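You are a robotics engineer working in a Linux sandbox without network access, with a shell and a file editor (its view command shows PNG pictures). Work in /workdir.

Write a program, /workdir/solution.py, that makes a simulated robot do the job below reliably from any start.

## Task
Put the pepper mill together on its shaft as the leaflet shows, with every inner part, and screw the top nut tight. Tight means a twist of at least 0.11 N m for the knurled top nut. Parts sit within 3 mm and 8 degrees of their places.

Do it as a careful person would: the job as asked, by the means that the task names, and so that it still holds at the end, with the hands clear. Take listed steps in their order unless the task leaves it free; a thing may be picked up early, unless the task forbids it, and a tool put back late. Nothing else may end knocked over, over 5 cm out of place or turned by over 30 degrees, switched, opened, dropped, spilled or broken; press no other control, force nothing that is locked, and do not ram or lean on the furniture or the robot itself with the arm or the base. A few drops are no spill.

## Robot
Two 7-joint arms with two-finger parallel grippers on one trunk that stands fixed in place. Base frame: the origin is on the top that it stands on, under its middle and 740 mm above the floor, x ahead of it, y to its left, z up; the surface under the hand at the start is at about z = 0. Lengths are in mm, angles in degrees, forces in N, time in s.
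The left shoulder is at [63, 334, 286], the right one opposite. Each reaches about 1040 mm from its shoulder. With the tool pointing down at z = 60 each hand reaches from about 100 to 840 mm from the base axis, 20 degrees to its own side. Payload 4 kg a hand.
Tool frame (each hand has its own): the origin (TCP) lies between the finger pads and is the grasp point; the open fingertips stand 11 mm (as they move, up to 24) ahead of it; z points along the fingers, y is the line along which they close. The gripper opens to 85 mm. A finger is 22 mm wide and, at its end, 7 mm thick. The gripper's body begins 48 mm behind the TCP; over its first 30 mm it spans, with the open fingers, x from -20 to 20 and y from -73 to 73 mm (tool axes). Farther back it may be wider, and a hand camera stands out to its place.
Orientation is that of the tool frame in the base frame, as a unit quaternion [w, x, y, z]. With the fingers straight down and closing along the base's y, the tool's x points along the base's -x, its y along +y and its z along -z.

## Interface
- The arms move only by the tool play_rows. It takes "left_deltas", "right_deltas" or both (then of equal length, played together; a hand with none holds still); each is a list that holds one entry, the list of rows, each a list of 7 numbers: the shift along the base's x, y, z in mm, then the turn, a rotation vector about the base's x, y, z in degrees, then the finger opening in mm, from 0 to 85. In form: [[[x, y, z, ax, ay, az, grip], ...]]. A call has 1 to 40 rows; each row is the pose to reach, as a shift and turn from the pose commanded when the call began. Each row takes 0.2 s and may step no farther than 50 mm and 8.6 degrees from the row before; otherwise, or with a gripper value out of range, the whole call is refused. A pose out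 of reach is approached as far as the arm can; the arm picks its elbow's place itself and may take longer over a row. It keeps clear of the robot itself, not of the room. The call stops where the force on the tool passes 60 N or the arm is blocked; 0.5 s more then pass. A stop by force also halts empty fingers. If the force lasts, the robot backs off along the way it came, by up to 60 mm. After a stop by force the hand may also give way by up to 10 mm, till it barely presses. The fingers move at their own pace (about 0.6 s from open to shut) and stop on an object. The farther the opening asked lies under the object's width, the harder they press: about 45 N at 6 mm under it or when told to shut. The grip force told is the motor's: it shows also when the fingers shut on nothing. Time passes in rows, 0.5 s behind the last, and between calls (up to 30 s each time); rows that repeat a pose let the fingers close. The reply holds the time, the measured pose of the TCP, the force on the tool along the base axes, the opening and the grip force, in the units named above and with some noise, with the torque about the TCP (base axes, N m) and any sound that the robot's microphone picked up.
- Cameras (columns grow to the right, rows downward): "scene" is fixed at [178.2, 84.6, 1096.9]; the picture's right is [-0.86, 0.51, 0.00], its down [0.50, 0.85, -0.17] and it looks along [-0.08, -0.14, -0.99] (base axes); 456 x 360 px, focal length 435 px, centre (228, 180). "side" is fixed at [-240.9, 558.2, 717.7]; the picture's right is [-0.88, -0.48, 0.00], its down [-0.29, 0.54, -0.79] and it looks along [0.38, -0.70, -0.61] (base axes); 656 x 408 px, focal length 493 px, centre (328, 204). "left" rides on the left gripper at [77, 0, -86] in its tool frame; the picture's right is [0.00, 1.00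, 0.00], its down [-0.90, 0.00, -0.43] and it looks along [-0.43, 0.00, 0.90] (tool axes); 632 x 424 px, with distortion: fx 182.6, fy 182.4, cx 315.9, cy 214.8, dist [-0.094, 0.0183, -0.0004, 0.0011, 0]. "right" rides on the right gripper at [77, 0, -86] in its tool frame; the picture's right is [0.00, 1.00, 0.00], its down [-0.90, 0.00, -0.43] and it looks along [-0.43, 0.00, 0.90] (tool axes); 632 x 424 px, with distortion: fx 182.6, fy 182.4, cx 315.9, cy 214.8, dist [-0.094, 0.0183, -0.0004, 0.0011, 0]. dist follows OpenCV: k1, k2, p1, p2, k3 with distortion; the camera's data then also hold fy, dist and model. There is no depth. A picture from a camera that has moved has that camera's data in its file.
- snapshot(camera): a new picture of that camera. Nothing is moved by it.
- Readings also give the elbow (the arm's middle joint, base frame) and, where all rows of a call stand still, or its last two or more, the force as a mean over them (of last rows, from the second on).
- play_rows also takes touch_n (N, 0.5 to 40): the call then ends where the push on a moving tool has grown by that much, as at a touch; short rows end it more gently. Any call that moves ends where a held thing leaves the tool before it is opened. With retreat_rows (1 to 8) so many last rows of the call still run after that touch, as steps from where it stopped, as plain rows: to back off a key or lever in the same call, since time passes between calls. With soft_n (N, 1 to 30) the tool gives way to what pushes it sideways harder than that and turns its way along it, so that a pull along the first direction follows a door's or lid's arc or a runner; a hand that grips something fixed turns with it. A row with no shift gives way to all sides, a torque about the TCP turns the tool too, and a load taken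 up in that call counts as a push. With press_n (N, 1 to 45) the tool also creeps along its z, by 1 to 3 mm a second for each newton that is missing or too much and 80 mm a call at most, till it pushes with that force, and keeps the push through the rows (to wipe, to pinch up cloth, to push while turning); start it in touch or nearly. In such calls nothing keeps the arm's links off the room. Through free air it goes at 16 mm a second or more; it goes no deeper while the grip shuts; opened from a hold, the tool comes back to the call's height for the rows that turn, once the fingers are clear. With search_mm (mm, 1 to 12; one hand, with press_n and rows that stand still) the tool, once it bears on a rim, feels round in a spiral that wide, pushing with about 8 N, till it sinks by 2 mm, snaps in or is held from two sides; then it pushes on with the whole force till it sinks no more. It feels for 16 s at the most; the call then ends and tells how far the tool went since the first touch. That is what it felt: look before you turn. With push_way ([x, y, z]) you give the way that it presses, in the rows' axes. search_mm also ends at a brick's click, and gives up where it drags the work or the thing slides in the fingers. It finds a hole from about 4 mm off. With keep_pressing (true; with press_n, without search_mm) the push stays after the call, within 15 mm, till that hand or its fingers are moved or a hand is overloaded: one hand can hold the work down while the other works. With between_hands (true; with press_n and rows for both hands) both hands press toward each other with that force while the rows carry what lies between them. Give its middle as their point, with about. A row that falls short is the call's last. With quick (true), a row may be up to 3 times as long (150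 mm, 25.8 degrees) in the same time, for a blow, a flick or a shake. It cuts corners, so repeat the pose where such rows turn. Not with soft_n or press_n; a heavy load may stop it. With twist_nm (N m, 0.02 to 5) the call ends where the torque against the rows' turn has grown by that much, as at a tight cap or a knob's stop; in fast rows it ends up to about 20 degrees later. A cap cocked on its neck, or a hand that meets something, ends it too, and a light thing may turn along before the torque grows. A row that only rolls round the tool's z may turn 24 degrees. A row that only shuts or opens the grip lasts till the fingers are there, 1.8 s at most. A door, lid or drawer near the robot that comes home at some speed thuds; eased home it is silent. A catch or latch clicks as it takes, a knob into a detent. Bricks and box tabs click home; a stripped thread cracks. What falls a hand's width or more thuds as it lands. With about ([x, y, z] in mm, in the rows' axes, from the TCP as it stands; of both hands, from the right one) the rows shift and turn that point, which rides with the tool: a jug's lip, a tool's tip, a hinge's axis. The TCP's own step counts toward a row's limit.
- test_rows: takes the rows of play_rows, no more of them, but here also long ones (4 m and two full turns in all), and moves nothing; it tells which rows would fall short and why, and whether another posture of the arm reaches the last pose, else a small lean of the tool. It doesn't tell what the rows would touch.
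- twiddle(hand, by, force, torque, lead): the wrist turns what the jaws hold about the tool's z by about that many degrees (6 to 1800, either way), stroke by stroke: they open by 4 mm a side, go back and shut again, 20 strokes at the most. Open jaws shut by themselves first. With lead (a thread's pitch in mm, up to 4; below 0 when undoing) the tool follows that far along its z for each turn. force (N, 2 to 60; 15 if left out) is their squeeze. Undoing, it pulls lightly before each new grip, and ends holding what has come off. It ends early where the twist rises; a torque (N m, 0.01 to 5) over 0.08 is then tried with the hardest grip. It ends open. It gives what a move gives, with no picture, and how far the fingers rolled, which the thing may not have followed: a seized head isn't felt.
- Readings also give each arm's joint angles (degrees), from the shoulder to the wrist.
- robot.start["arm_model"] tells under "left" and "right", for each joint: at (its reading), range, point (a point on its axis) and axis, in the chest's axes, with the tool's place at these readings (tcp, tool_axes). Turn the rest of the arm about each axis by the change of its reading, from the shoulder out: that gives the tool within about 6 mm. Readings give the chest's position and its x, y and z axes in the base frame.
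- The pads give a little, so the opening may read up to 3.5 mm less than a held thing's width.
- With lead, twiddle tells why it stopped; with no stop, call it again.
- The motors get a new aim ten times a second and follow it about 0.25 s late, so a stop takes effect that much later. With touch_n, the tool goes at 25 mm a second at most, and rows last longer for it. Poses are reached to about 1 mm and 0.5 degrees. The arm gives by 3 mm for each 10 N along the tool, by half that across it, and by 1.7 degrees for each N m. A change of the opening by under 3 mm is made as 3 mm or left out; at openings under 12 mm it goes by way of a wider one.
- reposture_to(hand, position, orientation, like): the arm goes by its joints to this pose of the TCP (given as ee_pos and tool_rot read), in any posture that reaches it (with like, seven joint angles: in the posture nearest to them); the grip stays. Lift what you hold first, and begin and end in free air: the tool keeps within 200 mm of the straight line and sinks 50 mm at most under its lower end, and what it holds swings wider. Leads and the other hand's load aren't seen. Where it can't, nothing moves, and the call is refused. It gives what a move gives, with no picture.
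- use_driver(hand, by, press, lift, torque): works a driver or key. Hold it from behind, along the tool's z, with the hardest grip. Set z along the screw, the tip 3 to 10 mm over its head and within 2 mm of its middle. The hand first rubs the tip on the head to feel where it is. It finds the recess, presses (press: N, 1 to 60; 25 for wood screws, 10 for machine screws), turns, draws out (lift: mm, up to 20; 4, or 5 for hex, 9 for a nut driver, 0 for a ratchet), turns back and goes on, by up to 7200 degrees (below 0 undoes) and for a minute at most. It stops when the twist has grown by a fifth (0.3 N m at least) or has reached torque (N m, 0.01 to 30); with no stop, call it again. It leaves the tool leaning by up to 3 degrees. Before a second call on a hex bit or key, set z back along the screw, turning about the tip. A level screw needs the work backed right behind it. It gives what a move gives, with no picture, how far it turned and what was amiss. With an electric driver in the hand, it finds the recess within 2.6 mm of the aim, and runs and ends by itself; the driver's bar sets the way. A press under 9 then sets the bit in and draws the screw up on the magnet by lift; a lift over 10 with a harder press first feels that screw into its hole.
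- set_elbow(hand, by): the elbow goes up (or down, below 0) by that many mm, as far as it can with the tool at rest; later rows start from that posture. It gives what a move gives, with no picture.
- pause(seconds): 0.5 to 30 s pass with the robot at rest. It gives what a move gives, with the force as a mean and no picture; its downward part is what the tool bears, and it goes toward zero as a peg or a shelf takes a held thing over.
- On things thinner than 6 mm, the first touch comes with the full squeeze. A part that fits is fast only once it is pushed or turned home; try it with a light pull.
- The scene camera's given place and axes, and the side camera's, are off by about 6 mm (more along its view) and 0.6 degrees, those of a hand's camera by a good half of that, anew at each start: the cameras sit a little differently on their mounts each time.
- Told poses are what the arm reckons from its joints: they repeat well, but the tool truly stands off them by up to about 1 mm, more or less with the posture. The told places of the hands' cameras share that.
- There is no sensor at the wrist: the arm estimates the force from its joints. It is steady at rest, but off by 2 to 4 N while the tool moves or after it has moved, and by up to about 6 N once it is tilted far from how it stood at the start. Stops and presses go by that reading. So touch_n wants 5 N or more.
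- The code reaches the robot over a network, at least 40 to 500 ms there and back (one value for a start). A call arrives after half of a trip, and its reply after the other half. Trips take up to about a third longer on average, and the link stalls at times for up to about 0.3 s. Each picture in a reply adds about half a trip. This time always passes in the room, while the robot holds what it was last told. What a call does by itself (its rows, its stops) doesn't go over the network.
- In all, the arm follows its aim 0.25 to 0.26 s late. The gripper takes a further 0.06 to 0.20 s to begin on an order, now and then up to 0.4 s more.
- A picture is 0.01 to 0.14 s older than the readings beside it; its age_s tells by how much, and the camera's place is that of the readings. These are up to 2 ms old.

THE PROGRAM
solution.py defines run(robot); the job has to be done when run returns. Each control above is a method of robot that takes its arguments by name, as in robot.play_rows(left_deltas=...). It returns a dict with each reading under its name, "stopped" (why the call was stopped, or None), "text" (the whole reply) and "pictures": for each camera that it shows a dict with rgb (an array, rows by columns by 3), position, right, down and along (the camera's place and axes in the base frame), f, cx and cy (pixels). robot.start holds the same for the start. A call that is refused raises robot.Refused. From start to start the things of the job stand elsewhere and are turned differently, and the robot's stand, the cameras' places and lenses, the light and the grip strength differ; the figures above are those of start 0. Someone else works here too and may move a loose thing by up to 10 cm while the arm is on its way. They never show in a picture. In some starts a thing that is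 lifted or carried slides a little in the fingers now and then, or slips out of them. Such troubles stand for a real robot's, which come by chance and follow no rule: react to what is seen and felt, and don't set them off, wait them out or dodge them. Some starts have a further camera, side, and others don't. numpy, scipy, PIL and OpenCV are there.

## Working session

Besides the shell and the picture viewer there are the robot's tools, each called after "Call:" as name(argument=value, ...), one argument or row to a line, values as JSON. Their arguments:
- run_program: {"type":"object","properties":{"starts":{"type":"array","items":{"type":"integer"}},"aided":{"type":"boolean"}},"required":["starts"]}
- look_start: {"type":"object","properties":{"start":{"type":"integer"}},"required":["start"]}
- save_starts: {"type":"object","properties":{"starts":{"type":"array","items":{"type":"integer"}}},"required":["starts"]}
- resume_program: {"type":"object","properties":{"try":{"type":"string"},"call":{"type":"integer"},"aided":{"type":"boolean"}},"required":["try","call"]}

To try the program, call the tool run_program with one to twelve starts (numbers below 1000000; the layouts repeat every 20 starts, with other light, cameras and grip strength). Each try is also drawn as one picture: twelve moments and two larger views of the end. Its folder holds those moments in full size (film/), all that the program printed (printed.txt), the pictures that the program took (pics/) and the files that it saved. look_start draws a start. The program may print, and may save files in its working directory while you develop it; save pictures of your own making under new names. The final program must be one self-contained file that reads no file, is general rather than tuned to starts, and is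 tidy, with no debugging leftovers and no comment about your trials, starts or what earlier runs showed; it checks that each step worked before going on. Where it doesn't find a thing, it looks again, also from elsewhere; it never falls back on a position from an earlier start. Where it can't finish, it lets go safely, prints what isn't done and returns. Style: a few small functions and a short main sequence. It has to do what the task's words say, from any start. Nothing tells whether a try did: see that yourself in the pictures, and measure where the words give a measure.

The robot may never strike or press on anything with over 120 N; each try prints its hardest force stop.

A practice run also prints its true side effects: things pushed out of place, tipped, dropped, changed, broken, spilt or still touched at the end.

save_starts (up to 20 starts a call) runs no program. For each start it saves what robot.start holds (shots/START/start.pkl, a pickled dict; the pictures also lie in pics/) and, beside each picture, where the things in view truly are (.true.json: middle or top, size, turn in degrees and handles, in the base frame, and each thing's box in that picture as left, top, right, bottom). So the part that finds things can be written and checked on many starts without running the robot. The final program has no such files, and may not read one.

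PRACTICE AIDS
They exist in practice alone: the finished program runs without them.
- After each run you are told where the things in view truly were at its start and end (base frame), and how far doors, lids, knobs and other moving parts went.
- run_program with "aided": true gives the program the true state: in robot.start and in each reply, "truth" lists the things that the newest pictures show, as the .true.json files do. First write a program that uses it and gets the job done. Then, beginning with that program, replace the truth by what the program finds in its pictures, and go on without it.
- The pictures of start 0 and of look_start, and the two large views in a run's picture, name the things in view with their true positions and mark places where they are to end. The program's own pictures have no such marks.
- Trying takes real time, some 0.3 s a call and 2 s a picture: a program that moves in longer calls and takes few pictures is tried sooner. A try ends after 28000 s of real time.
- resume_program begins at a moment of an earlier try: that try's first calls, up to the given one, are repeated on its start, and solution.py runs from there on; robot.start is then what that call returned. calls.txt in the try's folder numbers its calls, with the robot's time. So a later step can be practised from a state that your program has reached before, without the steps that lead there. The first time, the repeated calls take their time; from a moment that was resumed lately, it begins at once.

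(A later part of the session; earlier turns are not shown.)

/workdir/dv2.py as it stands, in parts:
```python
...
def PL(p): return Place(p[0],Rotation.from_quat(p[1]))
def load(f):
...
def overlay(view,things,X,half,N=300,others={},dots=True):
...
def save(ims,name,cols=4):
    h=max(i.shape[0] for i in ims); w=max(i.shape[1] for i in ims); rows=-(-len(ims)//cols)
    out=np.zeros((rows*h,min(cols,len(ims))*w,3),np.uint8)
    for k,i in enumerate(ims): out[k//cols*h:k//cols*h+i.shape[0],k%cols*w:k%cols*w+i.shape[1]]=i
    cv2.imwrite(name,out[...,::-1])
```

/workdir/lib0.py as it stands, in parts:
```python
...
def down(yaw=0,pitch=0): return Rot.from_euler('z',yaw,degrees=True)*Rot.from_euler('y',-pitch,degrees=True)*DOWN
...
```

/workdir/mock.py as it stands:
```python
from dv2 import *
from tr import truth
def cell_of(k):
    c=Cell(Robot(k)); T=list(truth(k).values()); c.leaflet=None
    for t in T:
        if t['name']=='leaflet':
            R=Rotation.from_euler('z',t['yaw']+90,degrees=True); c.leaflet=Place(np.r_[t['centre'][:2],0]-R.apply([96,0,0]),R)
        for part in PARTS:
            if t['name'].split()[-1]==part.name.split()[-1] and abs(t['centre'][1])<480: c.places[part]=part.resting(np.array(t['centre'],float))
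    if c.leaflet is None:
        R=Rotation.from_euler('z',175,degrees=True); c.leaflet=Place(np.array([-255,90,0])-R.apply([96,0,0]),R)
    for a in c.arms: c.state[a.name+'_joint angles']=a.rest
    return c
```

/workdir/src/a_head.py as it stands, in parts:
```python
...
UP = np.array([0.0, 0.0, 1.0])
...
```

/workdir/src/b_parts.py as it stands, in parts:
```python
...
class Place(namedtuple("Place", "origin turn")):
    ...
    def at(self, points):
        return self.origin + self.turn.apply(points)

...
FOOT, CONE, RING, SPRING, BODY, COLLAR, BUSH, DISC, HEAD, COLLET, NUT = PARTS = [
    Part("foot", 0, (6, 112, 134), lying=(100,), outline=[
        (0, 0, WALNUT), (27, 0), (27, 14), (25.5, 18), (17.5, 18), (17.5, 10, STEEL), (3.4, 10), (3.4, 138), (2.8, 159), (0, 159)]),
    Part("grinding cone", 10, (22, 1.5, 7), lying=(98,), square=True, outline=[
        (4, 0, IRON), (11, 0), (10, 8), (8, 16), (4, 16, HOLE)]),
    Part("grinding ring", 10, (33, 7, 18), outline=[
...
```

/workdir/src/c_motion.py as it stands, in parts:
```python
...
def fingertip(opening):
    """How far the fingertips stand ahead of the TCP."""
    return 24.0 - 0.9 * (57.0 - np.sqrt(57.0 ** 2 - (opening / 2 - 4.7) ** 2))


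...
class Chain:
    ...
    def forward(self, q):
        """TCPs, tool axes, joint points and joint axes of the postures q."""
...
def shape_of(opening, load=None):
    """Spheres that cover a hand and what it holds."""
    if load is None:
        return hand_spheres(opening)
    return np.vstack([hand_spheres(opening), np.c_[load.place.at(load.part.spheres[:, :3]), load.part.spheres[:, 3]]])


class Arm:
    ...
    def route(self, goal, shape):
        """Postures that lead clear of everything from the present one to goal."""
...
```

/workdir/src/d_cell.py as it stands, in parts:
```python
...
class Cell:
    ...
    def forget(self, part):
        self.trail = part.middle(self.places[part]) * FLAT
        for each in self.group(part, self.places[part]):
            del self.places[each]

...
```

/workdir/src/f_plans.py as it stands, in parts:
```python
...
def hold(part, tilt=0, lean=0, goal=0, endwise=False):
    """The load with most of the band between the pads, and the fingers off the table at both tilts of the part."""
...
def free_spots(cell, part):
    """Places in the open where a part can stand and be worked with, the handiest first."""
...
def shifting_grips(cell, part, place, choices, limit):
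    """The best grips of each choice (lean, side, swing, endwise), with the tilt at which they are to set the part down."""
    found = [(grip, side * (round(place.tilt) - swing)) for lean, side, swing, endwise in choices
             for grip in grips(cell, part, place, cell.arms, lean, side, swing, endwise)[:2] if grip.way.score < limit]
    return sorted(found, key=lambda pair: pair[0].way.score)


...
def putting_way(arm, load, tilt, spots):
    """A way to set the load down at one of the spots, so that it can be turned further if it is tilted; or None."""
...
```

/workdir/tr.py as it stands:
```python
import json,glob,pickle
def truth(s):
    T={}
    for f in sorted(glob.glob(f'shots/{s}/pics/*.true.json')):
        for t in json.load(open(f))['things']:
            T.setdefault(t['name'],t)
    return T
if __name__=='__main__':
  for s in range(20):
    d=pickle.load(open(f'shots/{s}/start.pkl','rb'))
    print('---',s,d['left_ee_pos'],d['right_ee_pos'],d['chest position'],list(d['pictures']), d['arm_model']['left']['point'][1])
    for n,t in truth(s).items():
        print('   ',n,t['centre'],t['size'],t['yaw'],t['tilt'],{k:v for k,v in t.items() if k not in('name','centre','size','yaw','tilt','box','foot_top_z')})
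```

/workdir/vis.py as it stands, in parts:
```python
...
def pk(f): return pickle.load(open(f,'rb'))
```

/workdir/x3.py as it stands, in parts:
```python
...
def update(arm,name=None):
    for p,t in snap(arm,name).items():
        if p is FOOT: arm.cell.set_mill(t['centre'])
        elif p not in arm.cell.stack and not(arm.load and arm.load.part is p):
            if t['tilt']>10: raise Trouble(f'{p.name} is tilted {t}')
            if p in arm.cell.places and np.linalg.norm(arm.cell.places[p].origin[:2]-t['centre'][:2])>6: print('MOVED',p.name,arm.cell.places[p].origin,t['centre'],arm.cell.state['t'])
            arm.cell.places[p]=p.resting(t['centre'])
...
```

```bash
cd /workdir; ls runs/021_start23 | grep -v pkl; sed -n 248,262p runs/021_start23/calls.txt | cut -c1-400; cat runs/021_start23/printed.txt | tail -12 | cut -c1-300; ls runs/021_start23/v06*
```

```text
calls.txt
film
film.png
log.txt
pics
printed.txt
solution.py
248 612.4 s play_rows
249 614.2 s play_rows
250 616.8 s play_rows
251 626.5 s play_rows
252 633.0 s play_rows
Traceback (most recent call last):
  File "solution.py", line 1457, in run
    if a.load: a.let_go()
               ~~~~~~~~^^
  File "solution.py", line 415, in let_go
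    self.move(opening=self.came[1], hold=3)
                      ~~~~~~~~~^^^
TypeError: 'NoneType' object is not subscriptable
runs/021_start23/v0606_approach.pkl
runs/021_start23/v0608_approach.pkl
```

```bash
cd /workdir; cat > t.py <<'E'
from mock import *
v=load('runs/021_start23/v0608_approach.pkl')
c=cell_of(23); c.places=dict(v.places); c.leaflet=PL(v.d['leaflet']); c.state.update(v.d['state'])
print({k:x for k,x in v.d['state'].items() if 'joint' in k})
part=COLLAR; place=c.places[part]
c.arms[0].parked=True
found=shifting_grips(c,part,place,[(-side*lean,side,-90,False) for side in (1,-1) for lean in (30,45,60)],50)
spots=free_spots(c,part)
for grip,goal in found:
    way=putting_way(grip.way.arm,grip.load,goal,spots)
    print(grip.way.arm.name,grip.way.score,grip.way.first,way and (way.score,way.first,way.last))
    if way: break
arm=grip.way.arm; c.state[arm.name+'_joint angles']=grip.way.first; arm.load=grip.load; c.forget(part)
r=arm.route(way.first,shape_of(60,arm.load)); print(r)
for a,b in zip(r,r[1:]): print(arm.chain.forward(np.linspace(a,b,8))[0])
print(arm.chain.range)
E
python3 t.py
```

```text
{'left_joint angles': [-8.6, -7.2, 64.3, 88.4, 6.3, 94.5, 163.0], 'right_joint angles': [36.9, 42.6, -3.5, 106.1, -19.5, 56.5, -25.5]}
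right 21.748496764007136 [ 37.85  28.23  -0.14  95.33 -18.08  81.35 -31.28] (np.float64(16.934091146529504), array([ 116.6 ,   41.81,    3.01,   95.17, -128.86,  -81.87,   39.71]), array([ 116.53,   62.78,    2.91,   94.62, -125.7 ,  -69.41,   23.  ]))
[[  37.85   28.23   -0.14   95.33  -18.08   81.35  -31.28]
 [  13.19  -29.82    5.31    7.      8.39   68.97   25.9 ]
 [ 170.     23.3    11.69   64.25  -76.03  -64.75  -28.06]
 [ 116.6    41.81    3.01   95.17 -128.86  -81.87   39.71]]
[[ 267.82  -45.47  215.  ]
 [ 383.55  -21.8   312.37]
 [ 470.37  -32.62  458.01]
 [ 505.92  -79.91  635.08]
 [ 473.68 -157.54  819.71]
 [ 366.99 -252.53  984.42]
 [ 191.42 -347.81 1102.39]
 [ -35.02 -426.03 1151.81]]
[[ -35.02 -426.03 1151.81]
 [  83.76 -341.21 1214.62]
 [ 133.75 -215.8  1244.5 ]
 [ 124.05  -80.61 1242.81]
 [  56.99   53.96 1200.9 ]
 [ -76.72  160.99 1107.06]
 [-259.7   188.36  960.75]
 [-426.9   101.59  783.2 ]]
[[-426.9   101.59  783.2 ]
 [-377.31  175.21  685.95]
 [-306.24  230.05  588.61]
 [-219.8   260.68  494.61]
 [-125.68  263.95  407.36]
 [ -32.36  239.48  330.  ]
 [  51.93  189.78  265.21]
 [ 120.13  120.    215.  ]]
[[-175.  175.]
 [-126.  126.]
 [-175.  175.]
 [   2.  145.]
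 [-175.  175.]
 [-117.  117.]
 [-175.  175.]]
```

```bash
cd /workdir; grep -n "DATA" runs/021_start26/log.txt | cut -c1-120; ls runs/021_start26/v*_views.pkl | wc -l; ls runs/018_start15/*view* | head -40 | xargs -n1 basename | tr '\n' ' '; cat vis.py | head -40
```

```text
8: 150.8 c53 DATA [ring true [281. -53.   9.] z0 tilt 0 yaw 162]
16: 227.4 c84 DATA [ring true [186.  31.  17.] z-6 tilt 90 yaw 30]
26: 311.0 c118 DATA [ring true [186.  29.   9.] z0 tilt 180 yaw 84]
29: 351.2 c133 DATA [collar true [ 174. -142.    5.] z0 tilt 0 yaw 102]
39: 423.3 c165 DATA [collar true [ 169. -135.   26.] z-1 tilt 90 yaw -15]
49: 505.8 c199 DATA [disc true [245. -14.   5.] z0 tilt 0 yaw -74]
57: 598.3 c235 DATA [disc true [154. -30.  15.] z-2 tilt 90 yaw -30]
68: 674.5 c267 DATA [collet true [244. -15.   4.] z0 tilt 0 yaw -13]
75: 733.5 c296 DATA [collet true [273. -61.   4.] z0 tilt 0 yaw 3]
80: 768.8 c314 DATA [collet true [273. -61.   4.] z0 tilt 0 yaw 3]
88: 823.4 c339 DATA [collet true [270. -55.   4.] z0 tilt 0 yaw 14]
96: 878.1 c367 DATA [collet true [268. -50.   4.] z0 tilt 0 yaw 15]
98: 914.4 c381 DATA [nut true [ 283. -153.    9.] z0 tilt 0 yaw -42]
107:1002.4 c415 DATA [nut true [218. 102.  11.] z-2 tilt 90 yaw 150]
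117:1097.8 c450 DATA [nut true [219. 110.  10.] z-4 tilt 149 yaw 138]
118:1134.5 c463 DATA [cone true [204. -48.   8.] z0 tilt 0 yaw 4]
126:1214.7 c493 DATA [cone true [230. -15.  11.] z-4 tilt 90 yaw -150]
136:1298.2 c528 DATA [cone true [230. -15.  11.] z-4 tilt 90 yaw -150 old]
144:1372.1 c560 DATA [cone true [229. -12.  10.] z-7 tilt 109 yaw -131]
154:1453.0 c594 DATA [cone true [231. -22.   8.] z0 tilt 0 yaw 162]
162:1527.0 c626 DATA [cone true [232. -14.  11.] z-4 tilt 90 yaw 29]
172:1604.4 c661 DATA [bush true [214. -76.   9.] z0 tilt 0 yaw -86]
180:1691.9 c696 DATA [bush true [120.  31.   9.] z0 tilt 0 yaw 165]
192:1778.0 c732 DATA [bush true [142. 105.  16.] z-6 tilt 90 yaw -150]
201:1847.5 c762 DATA [head true [216. -75.  20.] z0 tilt 0 yaw -114]
210:1928.4 c794 DATA [head true [260. 150.  27.] z-10 tilt 90 yaw 166]
220:1985.4 c821 DATA [head true [258. 150.  27.] z-9 tilt 90 yaw 166]
226:2049.0 c842 DATA [head true [258. 150.  27.] z-9 tilt 90 yaw 166]
231:2107.2 c862 DATA [head true [258. 150.  27.] z-9 tilt 90 yaw 166]
233:2149.4 c876 DATA [body true [ 91. -61.  46.] z0 tilt 0 yaw 16]
243:2227.6 c909 DATA [body true [ 214. -200.   26.] z-11 tilt 92 yaw -27]
93
0069_view0_top-nut.pkl 0072_view30_top-nut.pkl 0075_view55_top-nut.pkl 0150_view0_collet.pkl 0153_view30_collet.pkl 0155_view55_collet.pkl 0250_view0_head.pkl 0253_view30_head.pkl 0256_view55_head.pkl 0339_view0_drive-disc.pkl 0342_view30_drive-disc.pkl 0345_view55_drive-disc.pkl 0426_view0_guide-bush.pkl 0429_view30_guide-bush.pkl 0431_view55_guide-bush.pkl 0527_view0_collar.pkl 0530_view30_collar.pkl 0533_view55_collar.pkl 0610_view0_body.pkl 0613_view30_body.pkl 0615_view55_body.pkl 0694_view0_spring.pkl 0696_view30_spring.pkl 0699_view55_spring.pkl 0772_view0_grinding-ring.pkl 0775_view30_grinding-ring.pkl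 0778_view55_grinding-ring.pkl 0856_view0_grinding-cone.pkl 0859_view30_grinding-cone.pkl 0861_view55_grinding-cone.pkl 0928_view0_foot.pkl 0930_view-25_foot.pkl 0933_view25_foot.pkl import pickle,cv2,numpy as np,glob,json
def proj(p,X):
    X=np.atleast_2d(np.array(X,float))-p['position']
    x=X@p['right']/(X@p['along']); y=X@p['down']/(X@p['along'])
    if 'dist' in p:
        k1,k2,p1,p2,k3=p['dist']; r2=x*x+y*y; g=1+k1*r2+k2*r2*r2+k3*r2**3
        x,y=x*g+2*p1*x*y+p2*(r2+2*x*x), y*g+p1*(r2+2*y*y)+2*p2*x*y
    return np.c_[p['cx']+p['f']*x,p['cy']+p.get('fy',p['f'])*y]
def look(p,X,half,N=300):
    "virtual pinhole view aimed at X, z up in picture"
    X=np.array(X,float); a=X-p['position']; a/=np.linalg.norm(a)
    r=np.cross(a,[0,0,1.]) if abs(a[2])<0.98 else np.array([0,-1.,0]); r=r-a*(r@a); r/=np.linalg.norm(r); d=np.cross(a,r)
    g=np.linspace(-half,half,N); U,V=np.meshgrid(g,g)
    uv=proj(p,X+U.reshape(-1,1)*r+V.reshape(-1,1)*d).astype(np.float32).reshape(N,N,2)
    return cv2.remap(np.ascontiguousarray(p['rgb'][:,:,::-1]),uv[...,0],uv[...,1],cv2.INTER_CUBIC)
def grid(ims,cols):
    ims=list(ims)
    while len(ims)%cols: ims.append(ims[0]*0)
    return np.vstack([np.hstack(ims[i:i+cols]) for i in range(0,len(ims),cols)])
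def pk(f): return pickle.load(open(f,'rb'))
```

```bash
cd /workdir; cat > t.py <<'E'
from dv2 import *
def near(run,t,n=3):
    fs=[f for f in sorted(glob.glob(f'runs/{run}/v*_views.pkl')) if int(os.path.basename(f)[1:5])<=t]
    return [load(f) for f in fs[-n:]]
ims=[]
for part,t in ((RING,151),(RING,311),(COLLAR,352),(DISC,506),(COLLET,675),(COLLAR,424),(DISC,599),(RING,228)):
    for v in near('021_start26',t):
        X=np.array(v.true[part]['centre'],float) if part in v.true else None
        ims.append(overlay(v,None,X,part.radius*1.35,240))
save(ims,'a.png',6)
E
python3 t.py
```

```text
(no output)
```

View /workdir/a.png

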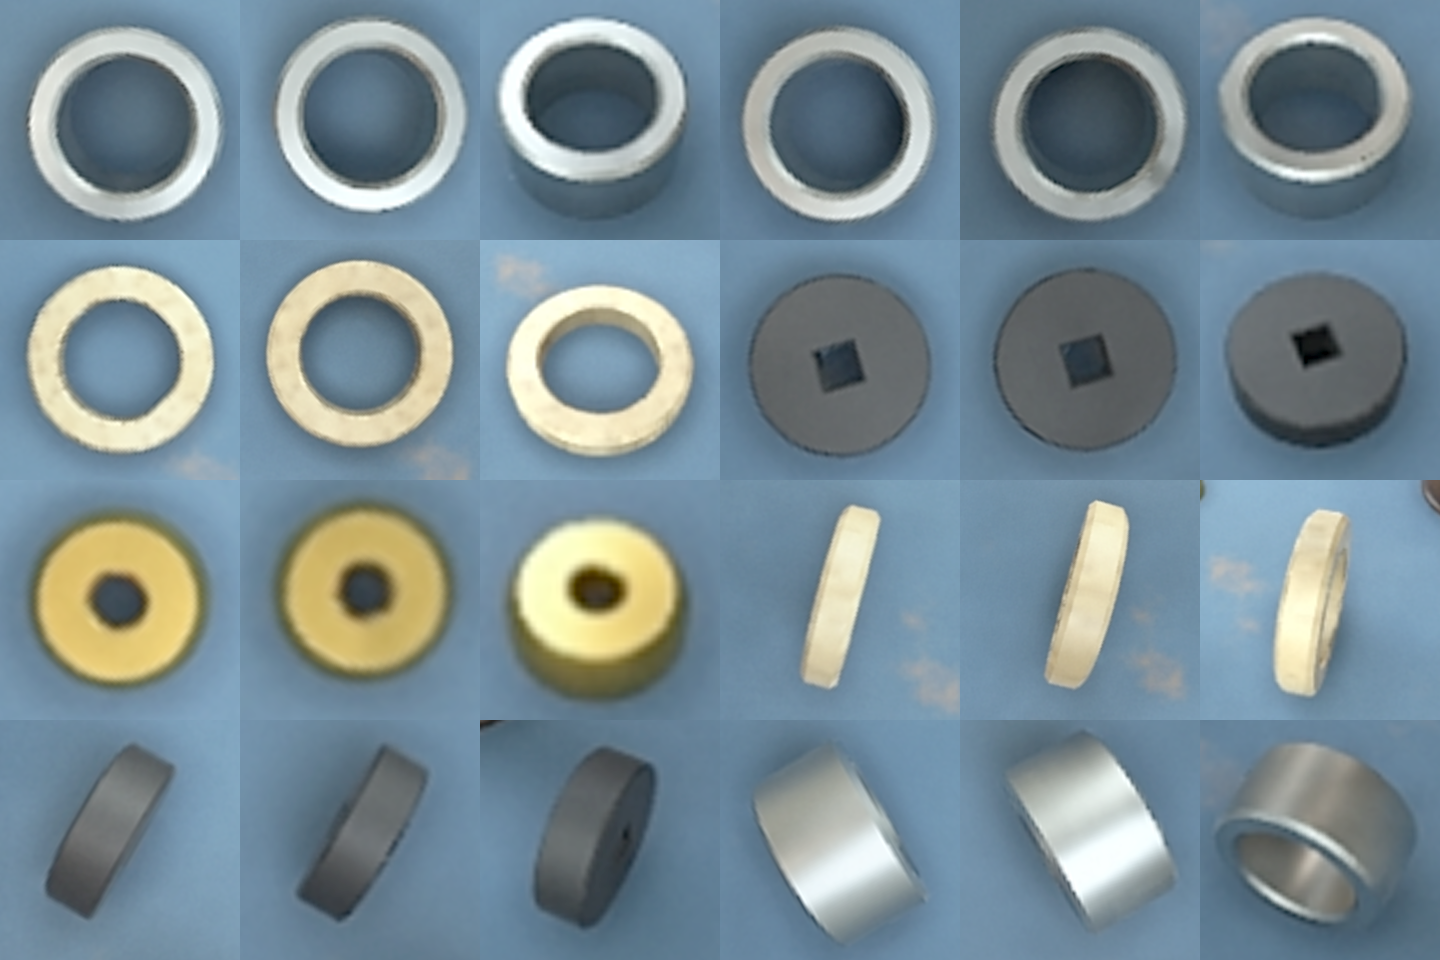

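```bash
cd /workdir; cat > t.py <<'E'
from dv2 import *
ims=[]
for nm,part in (('grinding-ring',RING),('collar',COLLAR),('drive-disc',DISC),('collet',COLLET)):
    for f in sorted(glob.glob(f'runs/018_start15/*view*_{nm}.pkl')):
        d=pk(f)
        if nm=='collet' and 'view0' in f: print(type(d), d.keys() if isinstance(d,dict) else len(d))
        p=d['pictures'] if 'pictures' in d else d
        for cam,pic in p.items():
            if isinstance(pic,dict) and 'rgb' in pic:
                im=zoom(pic,[330,0,290],part.radius*1.5,330)[...,::-1]; ims.append((255*(im/255.)**0.7).astype(np.uint8)); break
        else:
            im=zoom(d,[330,0,290],part.radius*1.5,330)[...,::-1]; ims.append((255*(im/255.)**0.7).astype(np.uint8))
save([ims[3*(k%4)+k//4] for k in range(12)],'a.png',4)
E
python3 t.py
```

```text
<class 'dict'> dict_keys(['position', 'right', 'down', 'along', 'f', 'cx', 'cy', 'fy', 'dist', 'model', 'age_s', 'rgb', 'tcp', 'R', 'w', 'truth', 'load'])
```

View /workdir/a.png

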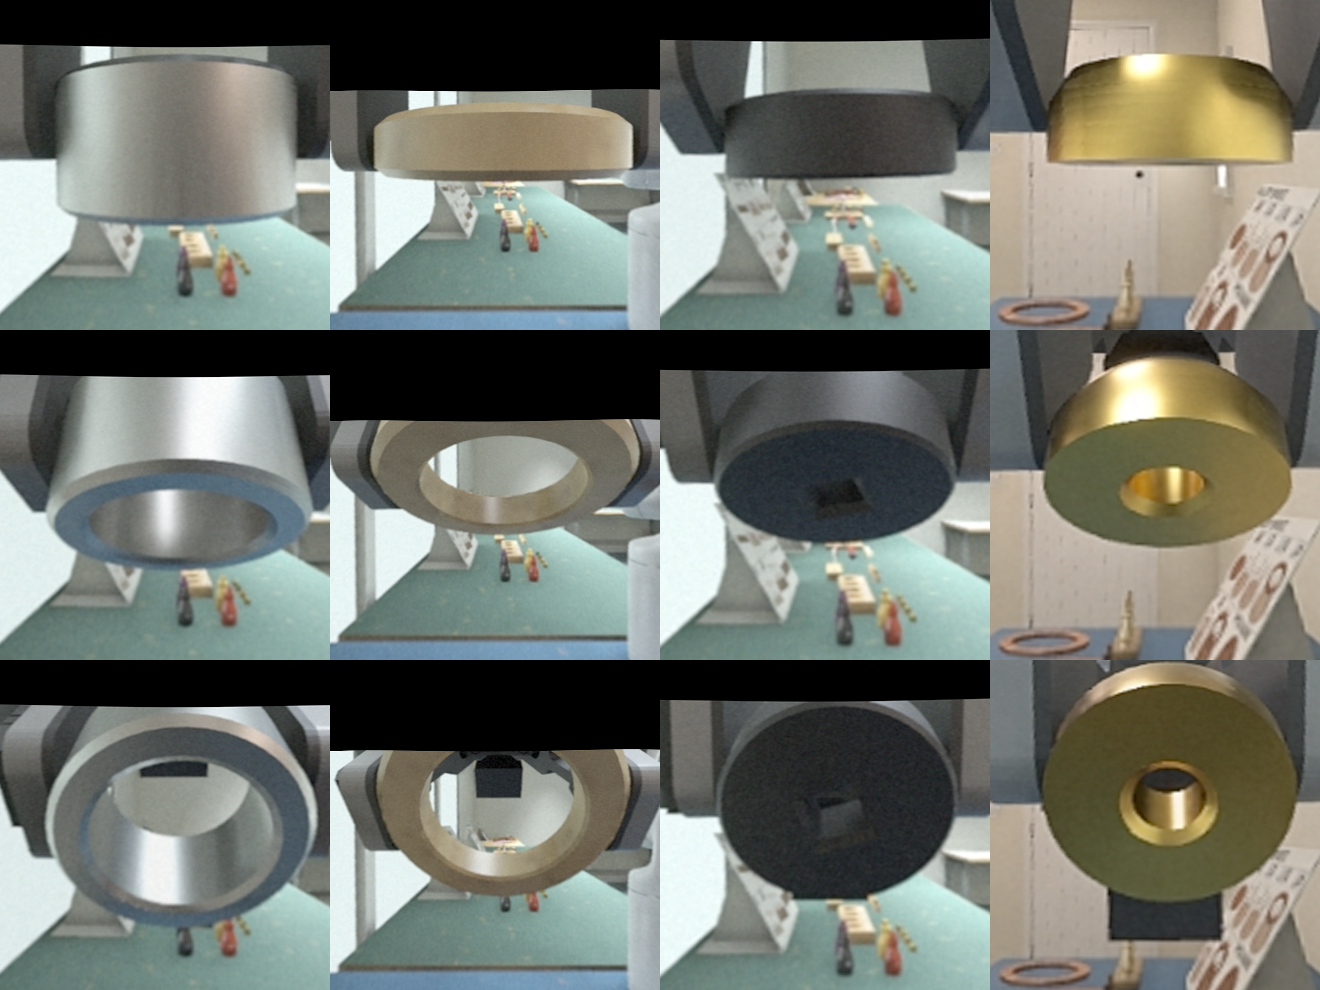

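```bash
cd /workdir
cat > t.py <<'E'
from dv2 import *
for part,args in ((COLLET,(0,30,-90)),(COLLET,(0,-30,90)),(COLLET,(0,30,0)),(COLLET,(0,15,0)),(COLLET,(0,0,0)),(RING,(-90,-30,-180)),(RING,(90,-30,180)),(RING,(-90,-30,0))):
    l=hold(part,*args)
    if l: print(part.name,args,l.place.origin,l.place.at(part.height*UP),fingertip(l.width))
E
python3 t.py; cut -c1-170 runs/021_start26/log.txt | sed -n 60,96p; grep -h "take .*lean [1-9]" runs/020_start*/log.txt | cut -c1-120
```

```text
collet (0, 30, -90) [-6.38  0.   28.35] [-2.37  0.   21.42] 23.733730022407727
collet (0, -30, 90) [ 6.38  0.   28.35] [ 2.38  0.   21.42] 23.733730022407727
collet (0, 30, 0) [-11.38   0.    25.35] [-7.37  0.   18.42] 23.733730022407727
collet (0, 15, 0) [-9.23  0.   25.82] [-7.16  0.   18.09] 23.733730022407727
collet (0, 0, 0) [ 0.    0.   25.23] [-0.    0.   17.23] 23.733730022407727
grinding ring (-90, -30, -180) [-10.83   0.    23.39] [ 4.76  0.   14.39] 22.888699923389133
grinding ring (90, -30, 180) [ 6.83  0.   11.89] [-8.76  0.   20.89] 22.888699923389133
grinding ring (-90, -30, 0) [-10.83   0.    23.39] [ 4.76  0.   14.39] 22.888699923389133
 620.1 c239   > reposture_to []
 621.4 c241   follow collet moved [0.7 0.7] err [1.6 0.6] q 3.81
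 623.9 c243   follow collet moved [0.3 0. ] err [1.9 0.7] q 3.36
 629.6 c246   grasp 21 reads 21.2 36.3 True
 640.7 c250   > play_rows ['stopped in row 17 (left hand): the force on the tool changed by as much as was asked']
 645.2 c252 put down collet [245.1 -14.    0. ]
 649.0 c255 now [collet true [244. -15.   4.] z0 tilt 0 yaw -13] expected [0. 0. 1.]
 665.0 c261   > reposture_to []
 674.5 c267 DATA [collet true [244. -15.   4.] z0 tilt 0 yaw -13]
 674.5 c267 take collet left score 22 lean 30 at [244. -15.   0.] tilt 0 -> put
 682.6 c271   follow collet moved [1.1 0.2] err [1.1 0.2] q 3.38
 685.3 c273   follow collet moved [0. 0.] err [1.1 0.2] unseen
 693.9 c279 TROUBLE in grasp : stopped in row 2 (left hand): the held thing left the tool; the commanded pose is now the measured one
 693.9 c279 T stopped in row 2 (left hand): the held thing left the tool; the commanded pose is now the measured one
 703.0 c284 now [collet true [238.  -9.   4.] z0 tilt 0 yaw 2] expected [0. 0. 1.]
 733.5 c296 DATA [collet true [273. -61.   4.] z0 tilt 0 yaw 3]
 733.5 c296 take collet right score 22 lean 30 at [238.  -9.   0.] tilt 0 -> put
 741.2 c300 TROUBLE in follow : the collet is gone from its place
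 741.2 c300 T the collet is gone from its place
 746.9 c303 now [collet true [273. -61.   4.] z0 tilt 0 yaw 3] expected [0. 0. 1.]
 768.8 c314 DATA [collet true [273. -61.   4.] z0 tilt 0 yaw 3]
 768.8 c314 take collet right score 22 lean 30 at [273. -61.   0.] tilt 0 -> put
 777.0 c318   follow collet moved [ 0.8 -0.8] err [ 0.8 -0.8] q 3.61
 779.7 c320   follow collet moved [0. 0.] err [ 0.8 -0.8] unseen
 785.3 c323   grasp 21 reads 10.0 0.7 False
 785.3 c323 TROUBLE in take : the collet is not between the fingers
 785.3 c323 T the collet is not between the fingers
 796.6 c328 now [collet true [270. -55.   4.] z0 tilt 0 yaw 14] expected [0. 0. 1.]
 823.4 c339 DATA [collet true [270. -55.   4.] z0 tilt 0 yaw 14]
 823.4 c339 take collet right score 22 lean 30 at [270. -55.   0.] tilt 0 -> put
 831.5 c343   follow collet moved [ 0.3 -0.5] err [ 0.3 -0.5] q 3.64
 834.3 c345   follow collet moved [0. 0.] err [ 0.3 -0.5] unseen
 843.4 c351   grasp 21 reads 9.2 1.4 False
 843.4 c351 TROUBLE in take : the collet is not between the fingers
 843.4 c351 T the collet is not between the fingers
 855.1 c356 now [collet true [268. -50.   4.] z0 tilt 0 yaw 15] expected [0. 0. 1.]
 878.1 c367 DATA [collet true [268. -50.   4.] z0 tilt 0 yaw 15]
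 111.5 c43 take cone right score 16 lean 15 at [ 41.9 152.5   0. ] tilt 0 -> put
 418.8 c192 take spring left score 24 lean 30 at [285.6 -68.4   6.5] tilt 90 -> put
 503.4 c223 take spring right score 24 lean 30 at [199.9  89.2  18. ] tilt 180 -> put
 293.9 c121 take spring right score 24 lean 30 at [339.7  49.7  18. ] tilt 180 -> put
 373.9 c149 take spring left score 27 lean 30 at [238.8  -8.7   6.5] tilt 90 -> put
 467.2 c181 take spring left score 23 lean 30 at [259.9 -61.5  18. ] tilt 180 -> put
 552.5 c213 take spring left score 23 lean 30 at [236.  -66.7   6.5] tilt 90 -> put
 630.1 c242 take spring left score 23 lean 30 at [243.2 -60.4  18. ] tilt 180 -> put
 704.7 c269 take spring right score 30 lean 45 at [238.9 -67.6   6.5] tilt 90 -> put
 799.9 c301 take spring right score 24 lean 30 at [244.2 -14.7  18. ] tilt 180 -> put
 208.6 c82 take ring left score 16 lean 15 at [ 289.3 -360.5    0. ] tilt 0 -> put
 461.6 c213 take bush left score 15 lean 15 at [  69.6 -174.3    0. ] tilt 0 -> put
 686.1 c332 take collet right score 21 lean 15 at [ 280.7 -430.5    0. ] tilt 0 -> put
 104.2 c40 take foot right score 16 lean 15 at [103.7  -8.3   0. ] tilt 0 -> put
 197.1 c83 take ring right score 15 lean 15 at [  1.7 130.3   0. ] tilt 0 -> put
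 496.2 c235 take disc right score 22 lean 30 at [211.  433.3   0. ] tilt 0 -> put
 671.4 c329 take collet left score 18 lean 15 at [  37.1 -174.4    0. ] tilt 0 -> put
```

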